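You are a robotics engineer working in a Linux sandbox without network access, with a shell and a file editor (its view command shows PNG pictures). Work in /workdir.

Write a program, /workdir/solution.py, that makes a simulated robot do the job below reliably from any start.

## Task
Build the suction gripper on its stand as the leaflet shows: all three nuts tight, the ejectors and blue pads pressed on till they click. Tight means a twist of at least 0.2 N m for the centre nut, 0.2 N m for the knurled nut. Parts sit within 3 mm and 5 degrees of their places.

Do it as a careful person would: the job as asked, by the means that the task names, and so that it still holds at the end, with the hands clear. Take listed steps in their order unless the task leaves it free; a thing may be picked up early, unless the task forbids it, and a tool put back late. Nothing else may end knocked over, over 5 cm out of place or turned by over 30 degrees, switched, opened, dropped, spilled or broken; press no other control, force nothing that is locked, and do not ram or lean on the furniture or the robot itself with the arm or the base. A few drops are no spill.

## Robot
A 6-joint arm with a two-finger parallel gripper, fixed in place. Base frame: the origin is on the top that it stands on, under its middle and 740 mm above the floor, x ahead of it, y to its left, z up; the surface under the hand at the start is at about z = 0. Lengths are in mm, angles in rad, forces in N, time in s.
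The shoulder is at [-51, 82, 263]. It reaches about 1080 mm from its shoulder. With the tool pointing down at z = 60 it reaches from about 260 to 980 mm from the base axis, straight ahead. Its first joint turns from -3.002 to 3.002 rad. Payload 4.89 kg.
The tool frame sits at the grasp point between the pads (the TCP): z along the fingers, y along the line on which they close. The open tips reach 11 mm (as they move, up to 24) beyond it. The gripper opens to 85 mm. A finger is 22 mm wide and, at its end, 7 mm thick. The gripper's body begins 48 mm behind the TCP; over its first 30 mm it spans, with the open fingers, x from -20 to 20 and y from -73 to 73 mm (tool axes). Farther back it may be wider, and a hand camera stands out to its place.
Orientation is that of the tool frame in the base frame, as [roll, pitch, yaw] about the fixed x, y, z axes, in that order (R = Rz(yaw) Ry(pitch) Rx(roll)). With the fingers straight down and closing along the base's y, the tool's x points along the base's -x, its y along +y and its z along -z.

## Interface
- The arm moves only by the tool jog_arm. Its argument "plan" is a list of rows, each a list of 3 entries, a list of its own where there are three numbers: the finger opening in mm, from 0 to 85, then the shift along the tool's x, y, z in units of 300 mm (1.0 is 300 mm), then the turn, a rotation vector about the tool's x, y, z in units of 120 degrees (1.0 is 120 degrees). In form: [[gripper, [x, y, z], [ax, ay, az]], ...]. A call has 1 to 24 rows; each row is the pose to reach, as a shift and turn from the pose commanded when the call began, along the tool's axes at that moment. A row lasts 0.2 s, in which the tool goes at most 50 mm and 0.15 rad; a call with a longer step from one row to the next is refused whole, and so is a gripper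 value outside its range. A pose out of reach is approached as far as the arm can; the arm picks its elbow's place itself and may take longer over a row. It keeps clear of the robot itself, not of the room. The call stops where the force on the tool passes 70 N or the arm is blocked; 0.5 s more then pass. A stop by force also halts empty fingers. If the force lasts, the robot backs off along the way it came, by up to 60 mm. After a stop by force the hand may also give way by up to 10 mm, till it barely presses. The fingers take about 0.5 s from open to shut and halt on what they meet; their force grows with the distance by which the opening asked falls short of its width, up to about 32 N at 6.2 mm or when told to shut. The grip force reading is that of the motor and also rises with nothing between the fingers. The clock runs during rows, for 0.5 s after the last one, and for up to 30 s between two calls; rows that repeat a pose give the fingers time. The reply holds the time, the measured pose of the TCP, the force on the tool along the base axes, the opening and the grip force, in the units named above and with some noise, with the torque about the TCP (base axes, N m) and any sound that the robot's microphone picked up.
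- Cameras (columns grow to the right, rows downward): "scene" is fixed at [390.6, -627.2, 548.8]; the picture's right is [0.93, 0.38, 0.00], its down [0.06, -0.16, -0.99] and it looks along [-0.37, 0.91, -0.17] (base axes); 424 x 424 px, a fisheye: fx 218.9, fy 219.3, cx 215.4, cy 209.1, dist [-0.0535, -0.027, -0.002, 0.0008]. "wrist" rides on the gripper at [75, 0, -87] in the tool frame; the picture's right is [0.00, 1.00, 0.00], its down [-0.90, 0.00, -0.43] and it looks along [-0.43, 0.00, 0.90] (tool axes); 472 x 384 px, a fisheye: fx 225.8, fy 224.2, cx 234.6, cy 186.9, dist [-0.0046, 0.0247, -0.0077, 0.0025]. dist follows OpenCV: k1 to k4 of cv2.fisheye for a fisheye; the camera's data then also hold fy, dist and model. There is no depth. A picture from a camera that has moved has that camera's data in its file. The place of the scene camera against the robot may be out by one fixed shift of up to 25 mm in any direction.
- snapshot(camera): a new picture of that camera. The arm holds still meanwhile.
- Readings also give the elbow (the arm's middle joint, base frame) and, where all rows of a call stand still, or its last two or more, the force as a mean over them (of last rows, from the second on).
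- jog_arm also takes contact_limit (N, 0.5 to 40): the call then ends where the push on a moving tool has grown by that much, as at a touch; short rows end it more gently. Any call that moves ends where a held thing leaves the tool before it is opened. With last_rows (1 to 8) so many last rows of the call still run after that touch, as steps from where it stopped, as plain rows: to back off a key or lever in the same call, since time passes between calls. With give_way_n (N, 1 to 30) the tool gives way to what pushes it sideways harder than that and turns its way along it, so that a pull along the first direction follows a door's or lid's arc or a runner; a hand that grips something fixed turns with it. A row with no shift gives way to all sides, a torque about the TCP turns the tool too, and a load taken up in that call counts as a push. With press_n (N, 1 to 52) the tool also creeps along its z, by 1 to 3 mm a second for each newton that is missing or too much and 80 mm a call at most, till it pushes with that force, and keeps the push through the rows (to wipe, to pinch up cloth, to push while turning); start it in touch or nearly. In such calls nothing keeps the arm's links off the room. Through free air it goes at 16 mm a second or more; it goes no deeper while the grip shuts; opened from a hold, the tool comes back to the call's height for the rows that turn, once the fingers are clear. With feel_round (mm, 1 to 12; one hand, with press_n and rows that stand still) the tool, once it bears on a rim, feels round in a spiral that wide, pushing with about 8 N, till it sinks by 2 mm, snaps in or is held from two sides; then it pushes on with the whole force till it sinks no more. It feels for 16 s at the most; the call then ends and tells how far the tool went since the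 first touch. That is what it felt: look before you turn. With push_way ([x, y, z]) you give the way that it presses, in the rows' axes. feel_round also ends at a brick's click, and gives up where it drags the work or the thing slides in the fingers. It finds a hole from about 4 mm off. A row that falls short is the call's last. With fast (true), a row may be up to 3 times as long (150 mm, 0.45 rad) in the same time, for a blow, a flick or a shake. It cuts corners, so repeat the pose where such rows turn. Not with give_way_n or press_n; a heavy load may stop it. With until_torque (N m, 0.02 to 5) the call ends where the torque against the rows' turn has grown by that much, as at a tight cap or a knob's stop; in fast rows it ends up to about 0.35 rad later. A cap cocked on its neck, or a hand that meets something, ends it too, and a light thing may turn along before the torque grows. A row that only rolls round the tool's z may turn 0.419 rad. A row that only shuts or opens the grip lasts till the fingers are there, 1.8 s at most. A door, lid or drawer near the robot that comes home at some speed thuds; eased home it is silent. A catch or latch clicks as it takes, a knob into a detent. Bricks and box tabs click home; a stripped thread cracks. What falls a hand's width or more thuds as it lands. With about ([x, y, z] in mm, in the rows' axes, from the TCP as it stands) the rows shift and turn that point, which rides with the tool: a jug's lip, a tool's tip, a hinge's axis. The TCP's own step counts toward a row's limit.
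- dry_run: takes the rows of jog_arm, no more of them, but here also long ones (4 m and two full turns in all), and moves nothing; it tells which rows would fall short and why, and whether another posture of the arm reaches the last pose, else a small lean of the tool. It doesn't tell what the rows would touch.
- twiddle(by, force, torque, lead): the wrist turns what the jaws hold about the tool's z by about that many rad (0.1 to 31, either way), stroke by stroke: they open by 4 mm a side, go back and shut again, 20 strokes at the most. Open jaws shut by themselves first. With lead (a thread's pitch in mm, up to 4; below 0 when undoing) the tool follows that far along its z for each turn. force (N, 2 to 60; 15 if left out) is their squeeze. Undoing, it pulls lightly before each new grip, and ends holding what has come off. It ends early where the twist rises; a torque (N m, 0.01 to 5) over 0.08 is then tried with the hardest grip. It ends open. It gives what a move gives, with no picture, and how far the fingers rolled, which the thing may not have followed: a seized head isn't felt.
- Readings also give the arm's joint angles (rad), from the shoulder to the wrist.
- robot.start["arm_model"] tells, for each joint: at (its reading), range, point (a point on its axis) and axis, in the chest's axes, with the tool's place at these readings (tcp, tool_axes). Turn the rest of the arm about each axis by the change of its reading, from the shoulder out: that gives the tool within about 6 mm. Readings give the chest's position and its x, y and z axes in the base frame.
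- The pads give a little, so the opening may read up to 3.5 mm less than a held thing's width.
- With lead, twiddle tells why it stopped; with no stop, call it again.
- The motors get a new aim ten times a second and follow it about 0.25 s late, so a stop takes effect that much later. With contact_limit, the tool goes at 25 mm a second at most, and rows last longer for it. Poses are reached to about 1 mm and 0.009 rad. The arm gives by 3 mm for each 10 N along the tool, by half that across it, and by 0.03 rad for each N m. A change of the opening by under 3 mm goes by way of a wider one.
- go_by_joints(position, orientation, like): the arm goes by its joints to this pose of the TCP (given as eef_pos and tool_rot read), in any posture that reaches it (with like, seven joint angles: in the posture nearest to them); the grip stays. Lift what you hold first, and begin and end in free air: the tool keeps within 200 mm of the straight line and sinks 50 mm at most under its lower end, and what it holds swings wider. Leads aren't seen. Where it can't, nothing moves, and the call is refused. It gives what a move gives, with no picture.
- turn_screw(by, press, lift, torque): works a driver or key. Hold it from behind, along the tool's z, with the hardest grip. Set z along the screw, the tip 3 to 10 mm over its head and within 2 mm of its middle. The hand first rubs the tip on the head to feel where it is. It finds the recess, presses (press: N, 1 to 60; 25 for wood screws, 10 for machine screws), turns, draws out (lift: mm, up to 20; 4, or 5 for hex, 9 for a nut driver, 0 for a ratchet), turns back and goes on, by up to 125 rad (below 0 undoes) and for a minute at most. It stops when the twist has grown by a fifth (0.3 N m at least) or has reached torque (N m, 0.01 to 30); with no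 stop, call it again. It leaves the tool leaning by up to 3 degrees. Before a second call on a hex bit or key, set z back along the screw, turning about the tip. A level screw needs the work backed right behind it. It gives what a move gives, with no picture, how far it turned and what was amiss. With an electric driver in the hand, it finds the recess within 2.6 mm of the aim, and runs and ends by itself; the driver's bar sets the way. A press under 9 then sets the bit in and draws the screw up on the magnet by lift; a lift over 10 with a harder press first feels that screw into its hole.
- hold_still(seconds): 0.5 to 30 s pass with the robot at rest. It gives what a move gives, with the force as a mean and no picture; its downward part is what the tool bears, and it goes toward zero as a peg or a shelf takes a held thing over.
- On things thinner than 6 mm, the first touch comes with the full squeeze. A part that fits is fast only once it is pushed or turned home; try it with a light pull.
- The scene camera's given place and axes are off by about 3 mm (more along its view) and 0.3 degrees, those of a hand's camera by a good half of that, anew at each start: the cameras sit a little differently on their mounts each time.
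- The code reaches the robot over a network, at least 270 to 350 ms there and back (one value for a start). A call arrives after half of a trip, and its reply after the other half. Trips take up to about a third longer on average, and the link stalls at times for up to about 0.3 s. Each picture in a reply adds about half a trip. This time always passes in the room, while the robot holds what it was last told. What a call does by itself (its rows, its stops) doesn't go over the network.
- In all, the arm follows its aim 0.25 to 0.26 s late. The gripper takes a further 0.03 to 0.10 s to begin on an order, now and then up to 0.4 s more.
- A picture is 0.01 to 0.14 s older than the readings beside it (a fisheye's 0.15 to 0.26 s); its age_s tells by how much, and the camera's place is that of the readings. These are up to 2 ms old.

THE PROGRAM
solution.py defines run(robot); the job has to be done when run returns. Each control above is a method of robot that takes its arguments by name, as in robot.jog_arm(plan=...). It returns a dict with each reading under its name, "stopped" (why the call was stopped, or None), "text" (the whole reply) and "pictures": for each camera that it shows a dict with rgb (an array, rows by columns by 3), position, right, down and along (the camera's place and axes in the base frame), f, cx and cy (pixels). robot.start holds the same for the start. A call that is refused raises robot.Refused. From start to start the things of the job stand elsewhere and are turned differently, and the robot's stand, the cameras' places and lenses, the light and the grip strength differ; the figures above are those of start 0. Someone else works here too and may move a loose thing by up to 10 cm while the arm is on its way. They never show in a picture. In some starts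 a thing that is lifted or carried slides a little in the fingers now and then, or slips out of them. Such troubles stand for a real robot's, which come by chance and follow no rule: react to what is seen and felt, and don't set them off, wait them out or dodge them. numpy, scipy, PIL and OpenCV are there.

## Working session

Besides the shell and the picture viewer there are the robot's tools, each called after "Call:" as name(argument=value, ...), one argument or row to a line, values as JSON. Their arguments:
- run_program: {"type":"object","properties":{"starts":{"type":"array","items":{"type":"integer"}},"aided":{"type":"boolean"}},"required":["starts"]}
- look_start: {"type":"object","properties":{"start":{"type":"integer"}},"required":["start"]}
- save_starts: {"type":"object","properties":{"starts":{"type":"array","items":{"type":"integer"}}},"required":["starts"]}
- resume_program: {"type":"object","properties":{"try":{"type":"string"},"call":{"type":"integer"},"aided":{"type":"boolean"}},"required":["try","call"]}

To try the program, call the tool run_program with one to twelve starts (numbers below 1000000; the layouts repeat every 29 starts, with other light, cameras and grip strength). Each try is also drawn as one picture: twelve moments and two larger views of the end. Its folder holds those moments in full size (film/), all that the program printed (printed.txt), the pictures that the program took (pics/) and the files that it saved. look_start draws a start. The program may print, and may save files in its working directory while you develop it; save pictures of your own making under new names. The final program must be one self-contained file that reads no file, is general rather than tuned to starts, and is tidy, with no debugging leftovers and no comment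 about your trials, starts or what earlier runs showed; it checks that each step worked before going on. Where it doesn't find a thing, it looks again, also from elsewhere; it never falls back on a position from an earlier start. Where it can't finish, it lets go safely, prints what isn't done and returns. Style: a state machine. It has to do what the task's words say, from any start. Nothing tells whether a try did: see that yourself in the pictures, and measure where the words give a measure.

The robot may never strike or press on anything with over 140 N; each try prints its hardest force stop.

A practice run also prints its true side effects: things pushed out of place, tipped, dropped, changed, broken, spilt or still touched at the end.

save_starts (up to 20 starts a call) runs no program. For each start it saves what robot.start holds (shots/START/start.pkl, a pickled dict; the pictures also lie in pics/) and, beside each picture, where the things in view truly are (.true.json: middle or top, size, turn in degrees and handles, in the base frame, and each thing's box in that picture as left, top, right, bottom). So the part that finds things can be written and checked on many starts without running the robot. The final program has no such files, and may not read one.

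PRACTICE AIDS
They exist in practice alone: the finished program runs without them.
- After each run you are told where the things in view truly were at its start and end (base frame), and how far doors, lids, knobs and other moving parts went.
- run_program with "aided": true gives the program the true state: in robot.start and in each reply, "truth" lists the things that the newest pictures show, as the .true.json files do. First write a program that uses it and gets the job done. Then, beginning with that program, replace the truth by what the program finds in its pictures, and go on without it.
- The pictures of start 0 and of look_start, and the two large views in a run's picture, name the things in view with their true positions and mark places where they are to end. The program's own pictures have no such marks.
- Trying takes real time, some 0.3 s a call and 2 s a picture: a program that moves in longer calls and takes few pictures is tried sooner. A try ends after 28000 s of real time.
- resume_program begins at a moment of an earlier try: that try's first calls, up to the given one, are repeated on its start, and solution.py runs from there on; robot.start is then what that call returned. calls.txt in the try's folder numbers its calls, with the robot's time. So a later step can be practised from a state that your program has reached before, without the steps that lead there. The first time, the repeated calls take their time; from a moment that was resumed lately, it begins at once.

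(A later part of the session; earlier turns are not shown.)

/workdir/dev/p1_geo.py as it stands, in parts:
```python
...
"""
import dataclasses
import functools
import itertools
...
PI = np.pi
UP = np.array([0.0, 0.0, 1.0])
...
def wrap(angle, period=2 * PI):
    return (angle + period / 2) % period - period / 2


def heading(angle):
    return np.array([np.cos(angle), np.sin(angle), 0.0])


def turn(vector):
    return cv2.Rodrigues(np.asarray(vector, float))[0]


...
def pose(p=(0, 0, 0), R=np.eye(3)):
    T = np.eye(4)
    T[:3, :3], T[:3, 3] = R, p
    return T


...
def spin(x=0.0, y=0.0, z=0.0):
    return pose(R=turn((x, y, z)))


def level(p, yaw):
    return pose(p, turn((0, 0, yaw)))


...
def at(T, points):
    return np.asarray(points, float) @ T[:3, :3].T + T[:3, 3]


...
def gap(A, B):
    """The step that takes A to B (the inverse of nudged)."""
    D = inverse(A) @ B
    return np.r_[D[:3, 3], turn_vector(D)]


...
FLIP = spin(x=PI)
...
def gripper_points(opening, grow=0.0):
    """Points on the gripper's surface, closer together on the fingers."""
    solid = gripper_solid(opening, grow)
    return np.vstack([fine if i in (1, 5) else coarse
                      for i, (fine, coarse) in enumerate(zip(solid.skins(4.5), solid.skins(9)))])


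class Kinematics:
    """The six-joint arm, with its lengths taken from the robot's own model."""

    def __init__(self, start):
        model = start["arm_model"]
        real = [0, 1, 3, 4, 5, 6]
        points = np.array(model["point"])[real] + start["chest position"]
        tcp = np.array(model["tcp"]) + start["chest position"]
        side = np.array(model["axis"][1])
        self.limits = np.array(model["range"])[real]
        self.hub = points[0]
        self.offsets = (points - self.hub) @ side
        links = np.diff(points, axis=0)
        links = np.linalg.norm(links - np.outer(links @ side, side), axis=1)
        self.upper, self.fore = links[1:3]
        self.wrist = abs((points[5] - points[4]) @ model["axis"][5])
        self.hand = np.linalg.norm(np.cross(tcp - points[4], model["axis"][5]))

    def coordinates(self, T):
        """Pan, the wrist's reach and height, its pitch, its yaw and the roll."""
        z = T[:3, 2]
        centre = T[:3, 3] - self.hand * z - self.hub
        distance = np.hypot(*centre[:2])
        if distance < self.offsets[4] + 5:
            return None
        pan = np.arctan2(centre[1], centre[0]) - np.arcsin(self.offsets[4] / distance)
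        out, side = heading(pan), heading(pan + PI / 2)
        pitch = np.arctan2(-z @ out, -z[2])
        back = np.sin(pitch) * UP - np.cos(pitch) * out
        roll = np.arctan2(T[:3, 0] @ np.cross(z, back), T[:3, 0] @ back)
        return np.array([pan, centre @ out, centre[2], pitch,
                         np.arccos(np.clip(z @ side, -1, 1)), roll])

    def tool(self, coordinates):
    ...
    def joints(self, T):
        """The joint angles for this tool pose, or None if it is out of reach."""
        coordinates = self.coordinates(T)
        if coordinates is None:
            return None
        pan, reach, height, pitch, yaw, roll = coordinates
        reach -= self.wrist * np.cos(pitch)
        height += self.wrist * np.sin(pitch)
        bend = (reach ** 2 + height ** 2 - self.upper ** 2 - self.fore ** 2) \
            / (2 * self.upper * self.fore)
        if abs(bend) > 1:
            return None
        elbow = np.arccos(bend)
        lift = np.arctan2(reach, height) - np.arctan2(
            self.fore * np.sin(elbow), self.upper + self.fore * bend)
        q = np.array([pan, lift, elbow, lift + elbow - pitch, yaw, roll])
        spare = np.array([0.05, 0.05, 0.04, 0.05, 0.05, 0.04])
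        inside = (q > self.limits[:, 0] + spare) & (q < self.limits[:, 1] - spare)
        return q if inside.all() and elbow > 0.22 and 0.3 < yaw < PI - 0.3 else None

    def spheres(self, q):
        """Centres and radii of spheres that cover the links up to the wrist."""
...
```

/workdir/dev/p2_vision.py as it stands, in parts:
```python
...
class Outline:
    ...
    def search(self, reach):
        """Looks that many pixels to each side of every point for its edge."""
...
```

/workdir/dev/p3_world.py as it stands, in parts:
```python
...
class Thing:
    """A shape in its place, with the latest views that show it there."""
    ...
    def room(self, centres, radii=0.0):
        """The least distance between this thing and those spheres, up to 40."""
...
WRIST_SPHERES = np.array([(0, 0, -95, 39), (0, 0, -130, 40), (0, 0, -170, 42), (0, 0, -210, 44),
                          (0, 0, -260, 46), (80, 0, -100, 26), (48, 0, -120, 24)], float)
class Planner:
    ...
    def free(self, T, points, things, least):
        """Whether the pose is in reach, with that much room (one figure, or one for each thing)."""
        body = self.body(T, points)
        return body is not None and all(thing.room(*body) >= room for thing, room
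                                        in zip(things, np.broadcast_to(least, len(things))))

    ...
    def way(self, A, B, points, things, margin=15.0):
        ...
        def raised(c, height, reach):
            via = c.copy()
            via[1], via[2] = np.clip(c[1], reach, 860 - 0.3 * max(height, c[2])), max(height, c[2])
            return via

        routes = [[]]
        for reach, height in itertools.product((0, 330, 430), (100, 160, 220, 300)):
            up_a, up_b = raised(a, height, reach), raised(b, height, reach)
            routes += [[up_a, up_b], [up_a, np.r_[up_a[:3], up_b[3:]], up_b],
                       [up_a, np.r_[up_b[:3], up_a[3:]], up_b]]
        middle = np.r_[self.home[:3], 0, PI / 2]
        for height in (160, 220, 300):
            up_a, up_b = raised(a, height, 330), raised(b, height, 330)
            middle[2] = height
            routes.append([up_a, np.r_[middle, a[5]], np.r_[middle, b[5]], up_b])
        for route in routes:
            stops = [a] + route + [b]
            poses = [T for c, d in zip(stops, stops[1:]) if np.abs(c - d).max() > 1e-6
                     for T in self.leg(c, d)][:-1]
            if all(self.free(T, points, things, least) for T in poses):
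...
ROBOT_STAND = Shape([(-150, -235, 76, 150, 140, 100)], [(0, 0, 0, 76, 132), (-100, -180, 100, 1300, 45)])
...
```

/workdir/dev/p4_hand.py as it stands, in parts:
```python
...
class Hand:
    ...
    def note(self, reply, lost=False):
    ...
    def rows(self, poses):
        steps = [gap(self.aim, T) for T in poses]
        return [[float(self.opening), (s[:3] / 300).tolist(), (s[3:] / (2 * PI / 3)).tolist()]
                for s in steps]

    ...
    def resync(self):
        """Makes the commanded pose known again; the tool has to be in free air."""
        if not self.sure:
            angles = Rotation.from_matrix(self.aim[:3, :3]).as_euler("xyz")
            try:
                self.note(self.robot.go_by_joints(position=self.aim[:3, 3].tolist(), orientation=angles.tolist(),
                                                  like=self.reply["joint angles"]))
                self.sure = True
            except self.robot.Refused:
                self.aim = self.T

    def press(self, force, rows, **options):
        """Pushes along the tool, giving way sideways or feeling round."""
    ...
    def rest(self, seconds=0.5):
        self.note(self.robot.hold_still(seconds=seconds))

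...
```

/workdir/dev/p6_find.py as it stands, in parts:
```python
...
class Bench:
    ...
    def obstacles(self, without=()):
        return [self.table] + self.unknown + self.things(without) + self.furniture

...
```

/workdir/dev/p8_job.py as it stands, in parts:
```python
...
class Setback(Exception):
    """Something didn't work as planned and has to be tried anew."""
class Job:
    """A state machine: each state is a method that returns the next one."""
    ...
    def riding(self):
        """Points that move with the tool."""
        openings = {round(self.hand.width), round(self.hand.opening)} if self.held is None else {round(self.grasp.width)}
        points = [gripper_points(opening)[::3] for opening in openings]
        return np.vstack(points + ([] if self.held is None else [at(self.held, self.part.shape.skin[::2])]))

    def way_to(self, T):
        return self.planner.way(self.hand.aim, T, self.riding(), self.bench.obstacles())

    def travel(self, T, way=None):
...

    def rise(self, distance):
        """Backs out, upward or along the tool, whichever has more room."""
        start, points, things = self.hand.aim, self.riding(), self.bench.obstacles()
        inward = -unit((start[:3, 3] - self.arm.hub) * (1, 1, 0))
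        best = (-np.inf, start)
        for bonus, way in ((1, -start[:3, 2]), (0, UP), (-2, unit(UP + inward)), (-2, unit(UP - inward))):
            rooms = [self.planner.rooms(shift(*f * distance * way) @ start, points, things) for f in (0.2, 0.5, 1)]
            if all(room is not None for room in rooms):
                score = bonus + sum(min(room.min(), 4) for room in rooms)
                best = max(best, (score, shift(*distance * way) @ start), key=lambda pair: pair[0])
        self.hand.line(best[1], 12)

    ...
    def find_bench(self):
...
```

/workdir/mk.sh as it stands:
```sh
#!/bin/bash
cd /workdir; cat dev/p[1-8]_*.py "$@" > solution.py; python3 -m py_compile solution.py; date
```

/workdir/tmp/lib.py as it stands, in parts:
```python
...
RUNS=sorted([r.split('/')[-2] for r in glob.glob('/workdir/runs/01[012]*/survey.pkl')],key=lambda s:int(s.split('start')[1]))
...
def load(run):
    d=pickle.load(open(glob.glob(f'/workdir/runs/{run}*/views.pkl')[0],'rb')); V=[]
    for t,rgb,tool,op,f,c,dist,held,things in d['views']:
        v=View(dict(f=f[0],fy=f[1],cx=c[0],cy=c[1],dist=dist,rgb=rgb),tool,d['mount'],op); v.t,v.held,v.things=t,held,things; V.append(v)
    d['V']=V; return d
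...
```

View /workdir/runs/017_start12/film.png

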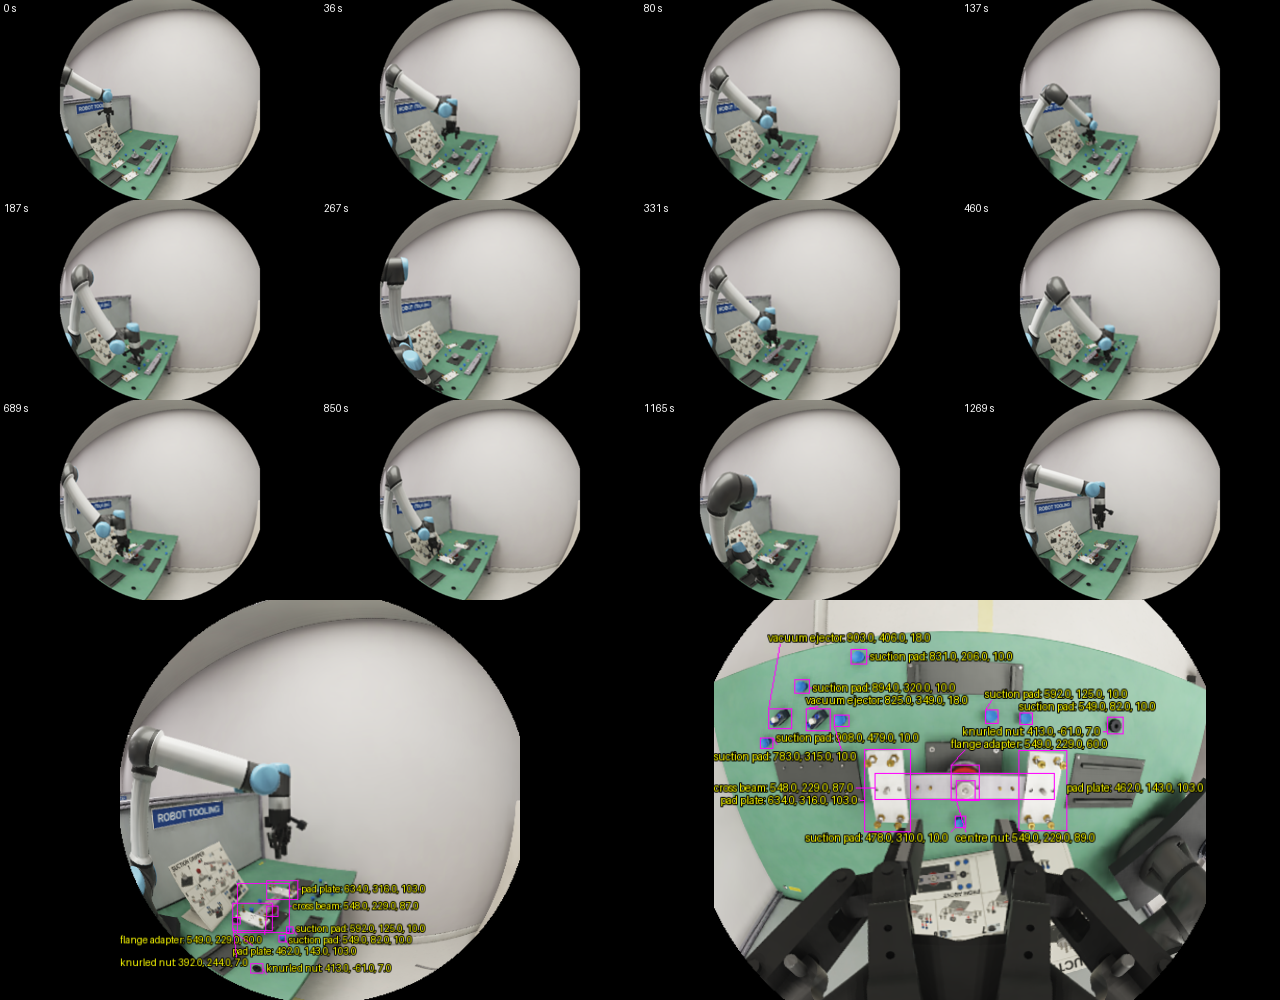

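```bash
cd /workdir && cat > tmp/t1.py <<'EOF'
exec(open('/workdir/tmp/lib.py').read())
W=pickle.load(open('/workdir/tmp/worlds.pkl','rb'))
for r in RUNS:
    w=W[r]; arm=Kinematics(w['start']); out=[]
    for t in w['truth']:
        if 'centre' not in t: continue
        c=np.array(t['centre'],float); d=np.linalg.norm((c-arm.hub)[:2])
        if d<345: out.append((t['name'][:9],int(d),c[:2].astype(int).tolist(),int(t.get('tilt',0))))
    print(r.split('start')[1],arm.hub[:2].round(),out)
EOF
python3 tmp/t1.py
```

```text
0 [60.  0.] [('pad plate', 278, [280, -170], 0), ('pad plate', 317, [343, 145], 8), ('centre nu', 222, [273, -63], 0)]
1 [60. -0.] [('pad plate', 313, [352, 113], 4), ('centre nu', 198, [92, 196], 0)]
2 [60. -0.] [('pad plate', 277, [201, 239], 13), ('centre nu', 246, [274, 122], 0), ('knurled n', 337, [335, 195], 0)]
4 [60. -0.] [('pad plate', 337, [185, 313], 0)]
5 [60.  0.] [('pad plate', 294, [343, -81], 9)]
6 [60.  1.] [('pad plate', 285, [323, -110], 13), ('pad plate', 285, [319, 120], 4), ('centre nu', 225, [230, -148], 0)]
7 [61. -1.] [('flange ad', 340, [352, 175], 0), ('knurled n', 338, [395, 50], 0)]
8 [60. -0.] [('pad plate', 331, [371, 115], 0), ('pad plate', 289, [217, 243], 8), ('knurled n', 287, [293, 169], 0), ('knurled n', 291, [350, 28], 0)]
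9 [60. -0.] [('knurled n', 322, [297, -219], 0)]
10 [60. -0.] [('knurled n', 206, [237, -106], 0)]
11 [60. -0.] []
12 [61. -1.] [('flange ad', 307, [307, -185], 0)]
14 [60.  0.] [('pad plate', 306, [336, 134], 19), ('knurled n', 336, [367, -137], 0)]
15 [60.  0.] []
16 [60.  0.] [('pad plate', 310, [325, -161], 0), ('pad plate', 321, [361, 114], 0), ('knurled n', 321, [379, -42], 0), ('knurled n', 283, [265, -196], 0)]
17 [60. -0.] []
18 [59.  0.] []
19 [60.  0.] [('pad plate', 238, [227, -170], 18), ('knurled n', 332, [371, 117], 0), ('knurled n', 281, [262, -196], 0)]
20 [60.  1.] [('pad plate', 229, [274, -80], 18), ('knurled n', 248, [275, -123], 18)]
21 [61. -0.] [('pad plate', 272, [299, -133], 8), ('pad plate', 324, [383, 35], 19), ('centre nu', 245, [228, -181], 0), ('knurled n', 294, [306, 162], 0)]
22 [59. -0.] [('centre nu', 278, [155, 261], 0)]
23 [60.  0.] [('centre nu', 230, [258, -119], 0), ('knurled n', 220, [169, 192], 0)]
24 [60. -0.] [('flange ad', 341, [340, 195], 0), ('pad plate', 300, [325, -143], 0), ('centre nu', 140, [179, -75], 0)]
25 [60. -0.] [('pad plate', 227, [246, 131], 11), ('pad plate', 308, [347, -114], 0), ('knurled n', 281, [298, 151], 0)]
26 [60. -0.] []
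27 [59.  0.] [('knurled n', 294, [336, 102], 0)]
28 [61. -0.] [('knurled n', 333, [382, 89], 0)]
32 [60. -0.] [('pad plate', 277, [316, 107], 9)]
```

```bash
cd /workdir && python3 - <<'EOF'
import re
def sub(f,a,b,n=1):
    s=open(f).read(); assert s.count(a)>=1,(f,a); assert n!=1 or s.count(a)==1,(f,a,s.count(a)); open(f,'w').write(s.replace(a,b))
f='dev/p1_geo.py'
sub(f,'''    """The six-joint arm, with its lengths taken from the robot's own model."""
''','''    """The six-joint arm, with its lengths taken from the robot's own model.
    With its wrist flipped it reaches nearer to its base, but less far."""
''')
sub(f,'''        self.hand = np.linalg.norm(np.cross(tcp - points[4], model["axis"][5]))
''','''        self.hand = np.linalg.norm(np.cross(tcp - points[4], model["axis"][5]))
        self.flipped = False

    @contextlib.contextmanager
    def posture(self, flipped):
        """Reckons with that posture of the wrist for a while."""
        real, self.flipped = self.flipped, flipped
        try:
            yield
        finally:
            self.flipped = real
''')
sub(f,'''        return np.array([pan, centre @ out, centre[2], pitch,
                         np.arccos(np.clip(z @ side, -1, 1)), roll])
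''','''        yaw = np.arccos(np.clip(z @ side, -1, 1))
        angles = (pitch + PI, -yaw, wrap(roll + PI)) if self.flipped else (pitch, yaw, roll)
        return np.array([pan, centre @ out, centre[2], *angles])
''')
sub(f,"0.3 < yaw < PI - 0.3","0.3 < abs(yaw) < PI - 0.3")
sub(f,"import dataclasses\n","import contextlib\nimport dataclasses\n")
f='dev/p3_world.py'
sub(f,'''            via[1], via[2] = np.clip(c[1], reach, 860 - 0.3 * max(height, c[2])), max(height, c[2])
''','''            via[2] = max(height, c[2])
            via[1] = np.clip(c[1], reach, 700 - 1.5 * via[2] if self.arm.flipped else 860 - 0.3 * via[2])
''')
sub(f,"        middle = np.r_[self.home[:3], 0, PI / 2]\n","        middle = np.r_[self.home[0], 330, 0, PI, -PI / 2] if self.arm.flipped else np.r_[self.home[:3], 0, PI / 2]\n")
f='dev/p4_hand.py'
sub(f,'''        if not self.sure:
            angles = Rotation.from_matrix(self.aim[:3, :3]).as_euler("xyz")
            try:
                self.note(self.robot.go_by_joints(position=self.aim[:3, 3].tolist(), orientation=angles.tolist(),
                                                  like=self.reply["joint angles"]))
                self.sure = True
            except self.robot.Refused:
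                self.aim = self.T
''','''        if not self.sure:
            with contextlib.suppress(self.robot.Refused):
                self.swing(self.aim, self.reply["joint angles"])

    def swing(self, T, joints):
        """Goes to T by the joints, in the posture nearest to those."""
        angles = Rotation.from_matrix(T[:3, :3]).as_euler("xyz")
        self.note(self.robot.go_by_joints(position=T[:3, 3].tolist(), orientation=angles.tolist(), like=list(joints)))
        self.aim, self.sure = T, True
''')
f='dev/p8_job.py'
sub(f,'''    def rise(self, distance):
''','''    def take_posture(self, flipped):
        """Flips the wrist or turns it back, with the tool held out level."""
        hand, arm = self.hand, self.arm
        if arm.flipped == flipped:
            return
        for pan in self.planner.home[0] + np.array([0, -0.3, 0.3, -0.6, 0.6, -0.9, 0.9]):
            before, after = (arm.tool((pan, 300, 190, PI / 2, s * (0.45 if flipped else -0.45), 0)) for s in (1, -1))
            points, things = self.riding(), self.bench.obstacles()
            with arm.posture(flipped):
                roomy = self.planner.free(after, points, things, 39)
            way = roomy and self.planner.free(before, points, things, 39) and self.way_to(before)
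            if way:
                self.travel(before, way)
                hand.swing(after, np.multiply(hand.reply["joint angles"], (1, 1, 1, 1, 1, -1, 1)))
                arm.flipped = hand.reply["joint angles"][5] < 0
                break
        if arm.flipped != flipped:
            raise Setback("there is no room to flip the wrist")

    def rise(self, distance):
''')
EOF
cat > dev/e9.py <<'EOF'


import pickle
def run(robot):
    J=Job(robot); J.find_bench(); H=J.hand; arm=J.arm; rng=np.random.default_rng(1); data=[]
    for flipped in (False,True):
        J.take_posture(flipped); print('posture',H.reply['time_s'],H.reply['joint angles'],gap(H.aim,H.T))
        c=np.r_[J.planner.home[0]-0.3,340,170,PI*flipped,PI/2*(1-2*flipped),0]
        J.travel(arm.tool(c)); print(H.reply['joint angles'],arm.joints(H.T),gap(H.aim,H.T))
        n=0
        while n<330:
            p=arm.hub*(1,1,0)+rng.uniform(120,420)*heading(c[0]+rng.uniform(-0.7,1.2))+rng.uniform(15,120)*UP
            T=pose(p,turn(rng.uniform(0,1.15)**1.5*heading(rng.uniform(0,7))))@FLIP@spin(z=rng.uniform(0,7))
            if arm.joints(T) is None: continue
            b=arm.coordinates(T); poses=[arm.tool(c+f*(b-c)) for f in 1-np.linspace(1,0,17)[1:]**1.5]
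            if any(arm.joints(P) is None for P in poses): continue
            try: r=robot.dry_run(plan=H.rows(poses))
            except robot.Refused as e: print(e); n+=1; continue
            n+=1; data.append((flipped,poses,r['text']))
    J.take_posture(False); print('back',H.reply['time_s'],H.reply['joint angles'])
    pickle.dump(dict(data=data,start={k:v for k,v in robot.start.items() if k!='pictures'}),open('dry.pkl','wb'))
EOF
./mk.sh dev/e9.py
```

```text
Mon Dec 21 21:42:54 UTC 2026
```

Call:
run_program(
  starts=[24],
)

```text
start 24: the program ran to its end; ended at 285 s after 673 calls; force stops 0; side effects: none; picture: runs/018_start24/film.png
truly, at the start (base frame, mm): flange adapter middle [340.0, 195.0, 10.0], turned 55.0 degrees; cross beam middle [739.0, 176.0, 32.0], turned 62.0 degrees; pad plate middle [325.0, -143.0, 21.0], turned 76.0 degrees; pad plate middle [451.0, 102.0, 21.0], turned 67.0 degrees; centre nut middle [179.0, -75.0, 7.0], turned -173.0 degrees; knurled nut middle [572.0, -43.0, 7.0], turned -62.0 degrees; knurled nut middle [474.0, -50.0, 7.0], turned -149.0 degrees; vacuum ejector middle [602.0, 560.0, 18.0], turned 8.0 degrees; vacuum ejector middle [646.0, 322.0, 18.0], turned -20.0 degrees; suction pad middle [574.0, 385.0, 10.0], turned 159.0 degrees; suction pad middle [551.0, 300.0, 20.0], turned 4.0 degrees; suction pad middle [868.0, 296.0, 10.0], turned 154.0 degrees; suction pad middle [761.0, 339.0, 10.0], turned -99.0 degrees; suction pad middle [388.0, 275.0, 10.0], turned 69.0 degrees; suction pad middle [550.0, 427.0, 10.0], turned 73.0 degrees; suction pad middle [840.0, 326.0, 10.0], turned 48.0 degrees
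truly, at the end (base frame, mm): flange adapter middle [340.0, 195.0, 10.0], turned 55.0 degrees; cross beam middle [739.0, 176.0, 32.0], turned 62.0 degrees; pad plate middle [325.0, -143.0, 21.0], turned 76.0 degrees; pad plate middle [451.0, 102.0, 21.0], turned 67.0 degrees; centre nut middle [179.0, -75.0, 7.0], turned -173.0 degrees; knurled nut middle [572.0, -43.0, 7.0], turned -62.0 degrees; knurled nut middle [474.0, -50.0, 7.0], turned -149.0 degrees; vacuum ejector middle [602.0, 560.0, 18.0], turned 8.0 degrees; vacuum ejector middle [646.0, 322.0, 18.0], turned -20.0 degrees; suction pad middle [550.0, 427.0, 10.0], turned 73.0 degrees; leaflet middle [350.0, 434.0, 132.0], turned 41.0 degrees
posture 15.0 [0.089, 0.161, 0.0, 1.567, 1.724, 1.571, -2.276] [ 0.57757945 -0.68770369  0.6834385  -0.00159449 -0.00199853 -0.00184356]
[-0.188, -0.145, 0.0, 2.41, 2.265, 1.567, -0.007] [-0.18771725 -0.14404325  2.41117563  2.26711037  1.56720374 -0.00612464] [-2.25689300e-01 -4.62513423e-01  7.89222745e-01 -3.59265213e-03
  3.96387607e-06 -2.20665406e-03]
solution.py:1900: UserWarning: Gimbal lock detected. Setting third angle to zero since it is not possible to uniquely determine all angles.
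  J.take_posture(flipped); print('posture',H.reply['time_s'],H.reply['joint angles'],gap(H.aim,H.T))
posture 151.2 [-0.185, -0.161, 0.0, 2.07, 0.339, -0.442, 0.005] [-0.2         0.38656389  0.38975215  0.00659563  0.00052787  0.00375946]
[-0.187, 0.302, 0.0, 1.911, -0.929, -1.571, -0.005] [-0.18607688  0.30242741  1.91233492 -0.92782865 -1.57120775 -0.00407688] [ 2.00480139e-01  8.74052605e-01 -5.10777255e-01 -4.08245921e-04
 -9.99633245e-04 -1.79951352e-03]
solution.py:1913: UserWarning: Gimbal lock detected. Setting third angle to zero since it is not possible to uniquely determine all angles.
  J.take_posture(False); print('back',H.reply['time_s'],H.reply['joint angles'])
back 284.3 [-0.183, -0.166, 0.0, 2.075, 0.333, 0.447, 0.0]
```

```bash
cd /workdir && sed -i 's/s \* (0.45 if flipped else -0.45), 0))/s * (0.45 if flipped else -0.45), 0.5))/' dev/p8_job.py && cat > tmp/t1.py <<'EOF'
exec(open('/workdir/tmp/lib.py').read())
import re,collections
d=pickle.load(open('/workdir/runs/018_start24/dry.pkl','rb')); arm=Kinematics(d['start'])
C=collections.Counter(re.sub(r'[-\d.]+','#',t)[:260] for f,p,t in d['data'])
for k,n in C.most_common(7): print(n,repr(k))
print([t for f,p,t in d['data'] if 'body' in t][0])
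EOF
python3 tmp/t1.py
```

```text
517 'every row is in reach'
18 "would fall short: row #, #, # (row #: the arm would meet the robot's body; short by # mm and # rad; no clear posture reaches the last pose from here; it does with the tool turned by [#, #, #] rad about the base axes)"
12 "would fall short: row #, #, #, # (row #: the arm would meet the robot's body; short by # mm and # rad; no clear posture reaches the last pose from here; it does with the tool turned by [#, #, #] rad about the base axes)"
11 "would fall short: row #, #, #, #, # (row #: the arm would meet the robot's body; short by # mm and # rad; no clear posture reaches the last pose from here; it does with the tool turned by [#, #, #] rad about the base axes)"
11 "would fall short: row #, # (row #: the arm would meet the robot's body; short by # mm and # rad; no clear posture reaches the last pose from here; it does with the tool turned by [#, #, #] rad about the base axes)"
10 "would fall short: row #, #, #, #, #, #, # (row #: the arm would meet the robot's body; short by # mm and # rad; no clear posture reaches the last pose from here; it does with the tool turned by [#, #, #] rad about the base axes)"
10 'would fall short: row #, #, # (row #: joint # at its end (# is at the shoulder); short by # mm and # rad; another posture of the arm reaches the last pose)'
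would fall short: row 13, 14, 15, 16 (row 13: the arm would meet the robot's body; short by 5.0 mm and 0.017 rad; no clear posture reaches the last pose from here; it does with the tool turned by [-0.227, 0.105, 0.087] rad about the base axes)
```

```bash
cd /workdir && cat > tmp/t1.py <<'EOF'
exec(open('/workdir/tmp/lib.py').read())
import re,collections
d=pickle.load(open('/workdir/runs/018_start24/dry.pkl','rb')); arm=Kinematics(d['start'])
print(collections.Counter((f,re.search(r'\(row \d+: ([^;]*);',t).group(1) if '(row' in t else t) for f,p,t in d['data']))
pts=gripper_points(85)[::3]
def feats(T):
    q=arm.joints(T); c,r=arm.spheres(q)
    hand=np.vstack([at(T,WRIST_SPHERES[:,:3]),at(T,pts)]); hr=np.r_[WRIST_SPHERES[:,3],np.zeros(len(pts))]
    side=heading(q[0]+PI/2)
    base=np.array([arm.hub+z*UP for z in (-160,-120,-80,-40,0,20)]+[arm.hub+side*s for s in (50,100,140)]); br=np.full(len(base),64)
    def dist(a,ar,b,br): return (np.linalg.norm(a[:,None]-b[None],axis=2)-ar[:,None]-br[None]).min()
    st=Thing(ROBOT_STAND,np.eye(4))
    return [q[2],dist(c[21:],r[21:],base,br),dist(c[21:],r[21:],c[:7],r[:7]),dist(hand,hr,base,br),dist(hand,hr,c[:7],r[:7]),dist(hand,hr,c[14:21],r[14:21]),st.room(hand,hr),st.room(c[14:],r[14:]),q[3]]
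np.set_printoptions(precision=1)
for fl in (False,True):
  ok=[];bad=[]
  arm.flipped=fl
  for f,p,t in d['data']:
    if f!=fl: continue
    m=re.search(r'\(row (\d+): ([^;]*);',t); k=int(m.group(1))-1 if m else 16
    ok+=[feats(T) for T in p[max(k-2,0):k]]
    if m: bad.append((m.group(2)[:12],np.array(feats(p[k]))))
  ok=np.array(ok); print('ok min',ok.min(0),'max',ok.max(0)[[0,-1]].round(2).tolist(), np.percentile(ok,2,axis=0))
  B=np.array([b for n,b in bad if n.startswith('the arm')]); 
  if len(B):
    print('bad',len(B)); rest=B[(B[:,0]<2.68)&(B[:,6]>3)&(B[:,7]>3)]; print(np.c_[rest[:,0]*100,rest[:,1:]].round().astype(int))
  print([(n,round(b[0],2),round(b[-1],2)) for n,b in bad if not n.startswith('the arm')][:12])
EOF
python3 tmp/t1.py
```

```text
Counter({(False, 'every row is in reach'): 263, (True, 'every row is in reach'): 254, (True, "the arm would meet the robot's body"): 61, (False, "the arm would meet the robot's body"): 48, (False, 'joint 6 at its end (1 is at the shoulder)'): 19, (True, 'joint 6 at its end (1 is at the shoulder)'): 15})
ok min [  1.6   9.1   0.8  19.6  32.5 -20.1  -5.9   6.2   1.2] max [2.79, 4.52] [ 1.9 15.5  5.1 38.4 94.2 23.9  5.2 40.   1.6]
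bad 48
[[245 150 114 113 215  51  40  40   2]
 [267  69  49  18  87  64  40  40   2]
 [221 246 182 174 201  63  40  40   2]
 [266  72  49  79 140  63  10  27   2]
 [229 209 160 161 247  58  40  40   2]
 [228 210 161 217 277  22  40  40   2]
 [257 110  82  87 135  61  40  40   2]
 [252  99 117 192 110  24  40  40   4]
 [266  75  53  17  85  65  40  40   2]
 [261  97  70  44 104  62  40  40   2]
 [232 203 155 222 234  58  40  40   2]
 [251 131  99 118 161  64  40  40   2]
 [223 229 173 209 267  22  40  40   2]]
[('joint 6 at i', np.float64(2.51), np.float64(3.46)), ('joint 6 at i', np.float64(2.38), np.float64(2.63)), ('joint 6 at i', np.float64(2.46), np.float64(3.18)), ('joint 6 at i', np.float64(2.68), np.float64(2.66)), ('joint 6 at i', np.float64(2.11), np.float64(1.84)), ('joint 6 at i', np.float64(2.38), np.float64(2.66)), ('joint 6 at i', np.float64(2.21), np.float64(2.0)), ('joint 6 at i', np.float64(2.68), np.float64(2.63)), ('joint 6 at i', np.float64(2.58), np.float64(2.93)), ('joint 6 at i', np.float64(2.53), np.float64(2.72)), ('joint 6 at i', np.float64(2.75), np.float64(2.76)), ('joint 6 at i', np.float64(2.44), np.float64(2.66))]
ok min [  1.6  19.2   3.    1.7   1.5 -23.   -2.4 -10.5  -1.1] max [2.6, 0.95] [ 1.7 29.7 10.6 23.7  9.7 19.3  4.6 40.  -1.1]
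bad 61
[[252  52  18  31  20  50   3  40  -1]
 [248  68  31  23  30  47  40  40  -1]
 [260  18 -10   2  -9  49  31  15   0]
 [260  13  -3  12  -8  59   7  40   0]
 [251  60  21  22  21  46   8  35  -1]
 [258  21  26  18  14  62  40  40   0]
 [258  24  -2  13  -2  54   5  40   0]
 [258  19   0  16  -3  58  24  40   0]
 [248  71  32  20  32  47  40  40  -1]
 [241  90  53  74  51  42  40  40  -1]
 [244  93  42   7  44  41  40  40  -1]
 [259  17  -1  15  -5  58  27  40   0]
 [247  79  33   6  35  43  40  40  -1]
 [254  47  12  21  15  47  29  40  -1]
 [260  10   9   9  -1  61  14  40   0]
 [257  30  -1  11   2  52  26  40  -1]
 [261   7  -2  11  -9  59  40  40   0]
 [232 129  75  24  78  42   9   5  -1]
 [256  31   3  19   4  53  16  40   0]
 [258  19   2  19  -2  61   3  40   0]
 [258  23  -4  11  -3  51  40  40   0]
 [260  19  34  12  20  52  40  40   0]
 [252  45  17  10  18  55  21  40   0]
 [260   7   4  11  -4  58  22  40   0]
 [251  55  22  16  24  51  29  40  -1]
 [260  14  -7   9  -9  54  34  40   0]
 [246  85  35  -2  36  38  40  40  -1]
 [232 131  75  27  78  49  19  40  -1]
 [259  14  -3  12  -7  56  40  40   0]
 [228 145  86  28  87  42  21  40  -1]
 [250  52  49  43  44 -30   8  40   0]
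 [258  16   9  19   1  64  40  40   0]
 [255  42   9  20  12  50   6  40  -1]
 [258  20  20  19   9  62  40  40   0]
 [228 165 156 159 149  22  40  40   0]
 [249  71  29  10  30  45  40  40  -1]
 [258  23  -1  17  -2  57   7  40   0]
 [257  31   0  10   3  51  18  40   0]
 [264  22  47   9  31  66  40  40   0]
 [259  19  30  13  16  62  40  40   0]
 [249  70  29  32  30  44  40  40  -1]
 [258  27  -5   6  -1  48  40  40  -1]
 [260  23  39  13  24  66  40  40   0]
 [217 181 153 170 148  16  40  40   0]
 [259  16  22  14   9  65  40  40   0]]
[('joint 6 at i', np.float64(2.24), np.float64(-0.75)), ('joint 6 at i', np.float64(2.02), np.float64(-1.06)), ('joint 6 at i', np.float64(2.07), np.float64(-0.57)), ('joint 6 at i', np.float64(2.26), np.float64(-0.14)), ('joint 6 at i', np.float64(2.13), np.float64(-0.75)), ('joint 6 at i', np.float64(1.65), np.float64(-1.06)), ('joint 6 at i', np.float64(2.47), np.float64(-0.38)), ('joint 6 at i', np.float64(2.32), np.float64(-0.64)), ('joint 6 at i', np.float64(2.49), np.float64(-0.28)), ('joint 6 at i', np.float64(1.98), np.float64(-0.73)), ('joint 6 at i', np.float64(2.03), np.float64(-0.75)), ('joint 6 at i', np.float64(2.43), np.float64(-0.35))]
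```

```bash
cd /workdir && cat > tmp/t1.py <<'EOF'
exec(open('/workdir/tmp/lib.py').read())
import re,collections
d=pickle.load(open('/workdir/runs/018_start24/dry.pkl','rb')); arm=Kinematics(d['start'])
pts=gripper_points(85)[::3]
def feats(T):
    q=arm.joints(T); c,r=arm.spheres(q)
    hand=np.vstack([at(T,WRIST_SPHERES[:5,:3]),at(T,pts)]); hr=np.r_[WRIST_SPHERES[:5,3],np.zeros(len(pts))]
    cam=at(T,WRIST_SPHERES[5:,:3]); cr=WRIST_SPHERES[5:,3]
    side=heading(q[0]+PI/2)
    base=np.array([arm.hub+z*UP for z in (-160,-120,-80,-40,0,20)]+[arm.hub+side*s for s in (50,100,140)]); br=np.full(len(base),64)
    base=np.vstack([base,c[:7]]); br=np.r_[br,r[:7]]
    def dist(a,ar,b,br): return (np.linalg.norm(a[:,None]-b[None],axis=2)-ar[:,None]-br[None]).min()
    st=Thing(ROBOT_STAND,np.eye(4))
    return [q[2]*100,dist(c[21:],r[21:],base,br),dist(hand,hr,base,br),dist(cam,cr,base,br),dist(hand,hr,c[14:21],r[14:21]),dist(cam,cr,c[14:21],r[14:21]),st.room(hand,hr),st.room(cam,cr),st.room(c[14:],r[14:])]
ok=[];bad=[]
for f,p,t in d['data']:
    arm.flipped=f
    m=re.search(r'\(row (\d+): ([^;]*);',t); k=int(m.group(1))-1 if m else 16
    if max(np.linalg.norm(gap(p[0],T)[3:]) for T in p[:k+1])>2.3: continue
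    ok+=[feats(T) for T in p[max(k-2,0):k]]
    if m: bad.append(feats(p[k])+[f,m.group(2).startswith('the arm')])
ok=np.array(ok);B=np.array(bad); print(len(ok),len(B),np.percentile(ok,[0,2,5],axis=0).round())
print('elbow wrist hand cam | hand-fore cam-fore | st-hand st-cam st-arm')
for lim in ([275,10,10,10,5,5,2,2,2],[272,15,22,22,20,20,3,3,3],[272,15,25,25,25,25,5,8,8]):
    sg=np.array([-1]+[1]*8); pas=lambda X:((X[:,:9]-lim)*sg>0).all(1)
    print(lim,'ok kept',pas(ok).mean().round(2),'bad passed',pas(B).sum())
print(B[pas(B)].round().astype(int))
EOF
python3 tmp/t1.py
```

```text
1018 77 [[156.   1.   1.  21.  11. -23.  -6.   2. -10.]
 [179.   8.  13.  59.  29.  18.   5.  40.  40.]
 [186.  12.  22.  85.  35.  42.  12.  40.  40.]]
elbow wrist hand cam | hand-fore cam-fore | st-hand st-cam st-arm
[275, 10, 10, 10, 5, 5, 2, 2, 2] ok kept 0.9 bad passed 17
[272, 15, 22, 22, 20, 20, 3, 3, 3] ok kept 0.82 bad passed 6
[272, 15, 25, 25, 25, 25, 5, 8, 8] ok kept 0.77 bad passed 3
[[232  75  27  79  49 136  19  40  40   1   1]
 [228  86  28 110  42 102  21  30  40   1   1]
 [249  29  30  94  44 128  40  40  40   1   1]]
```

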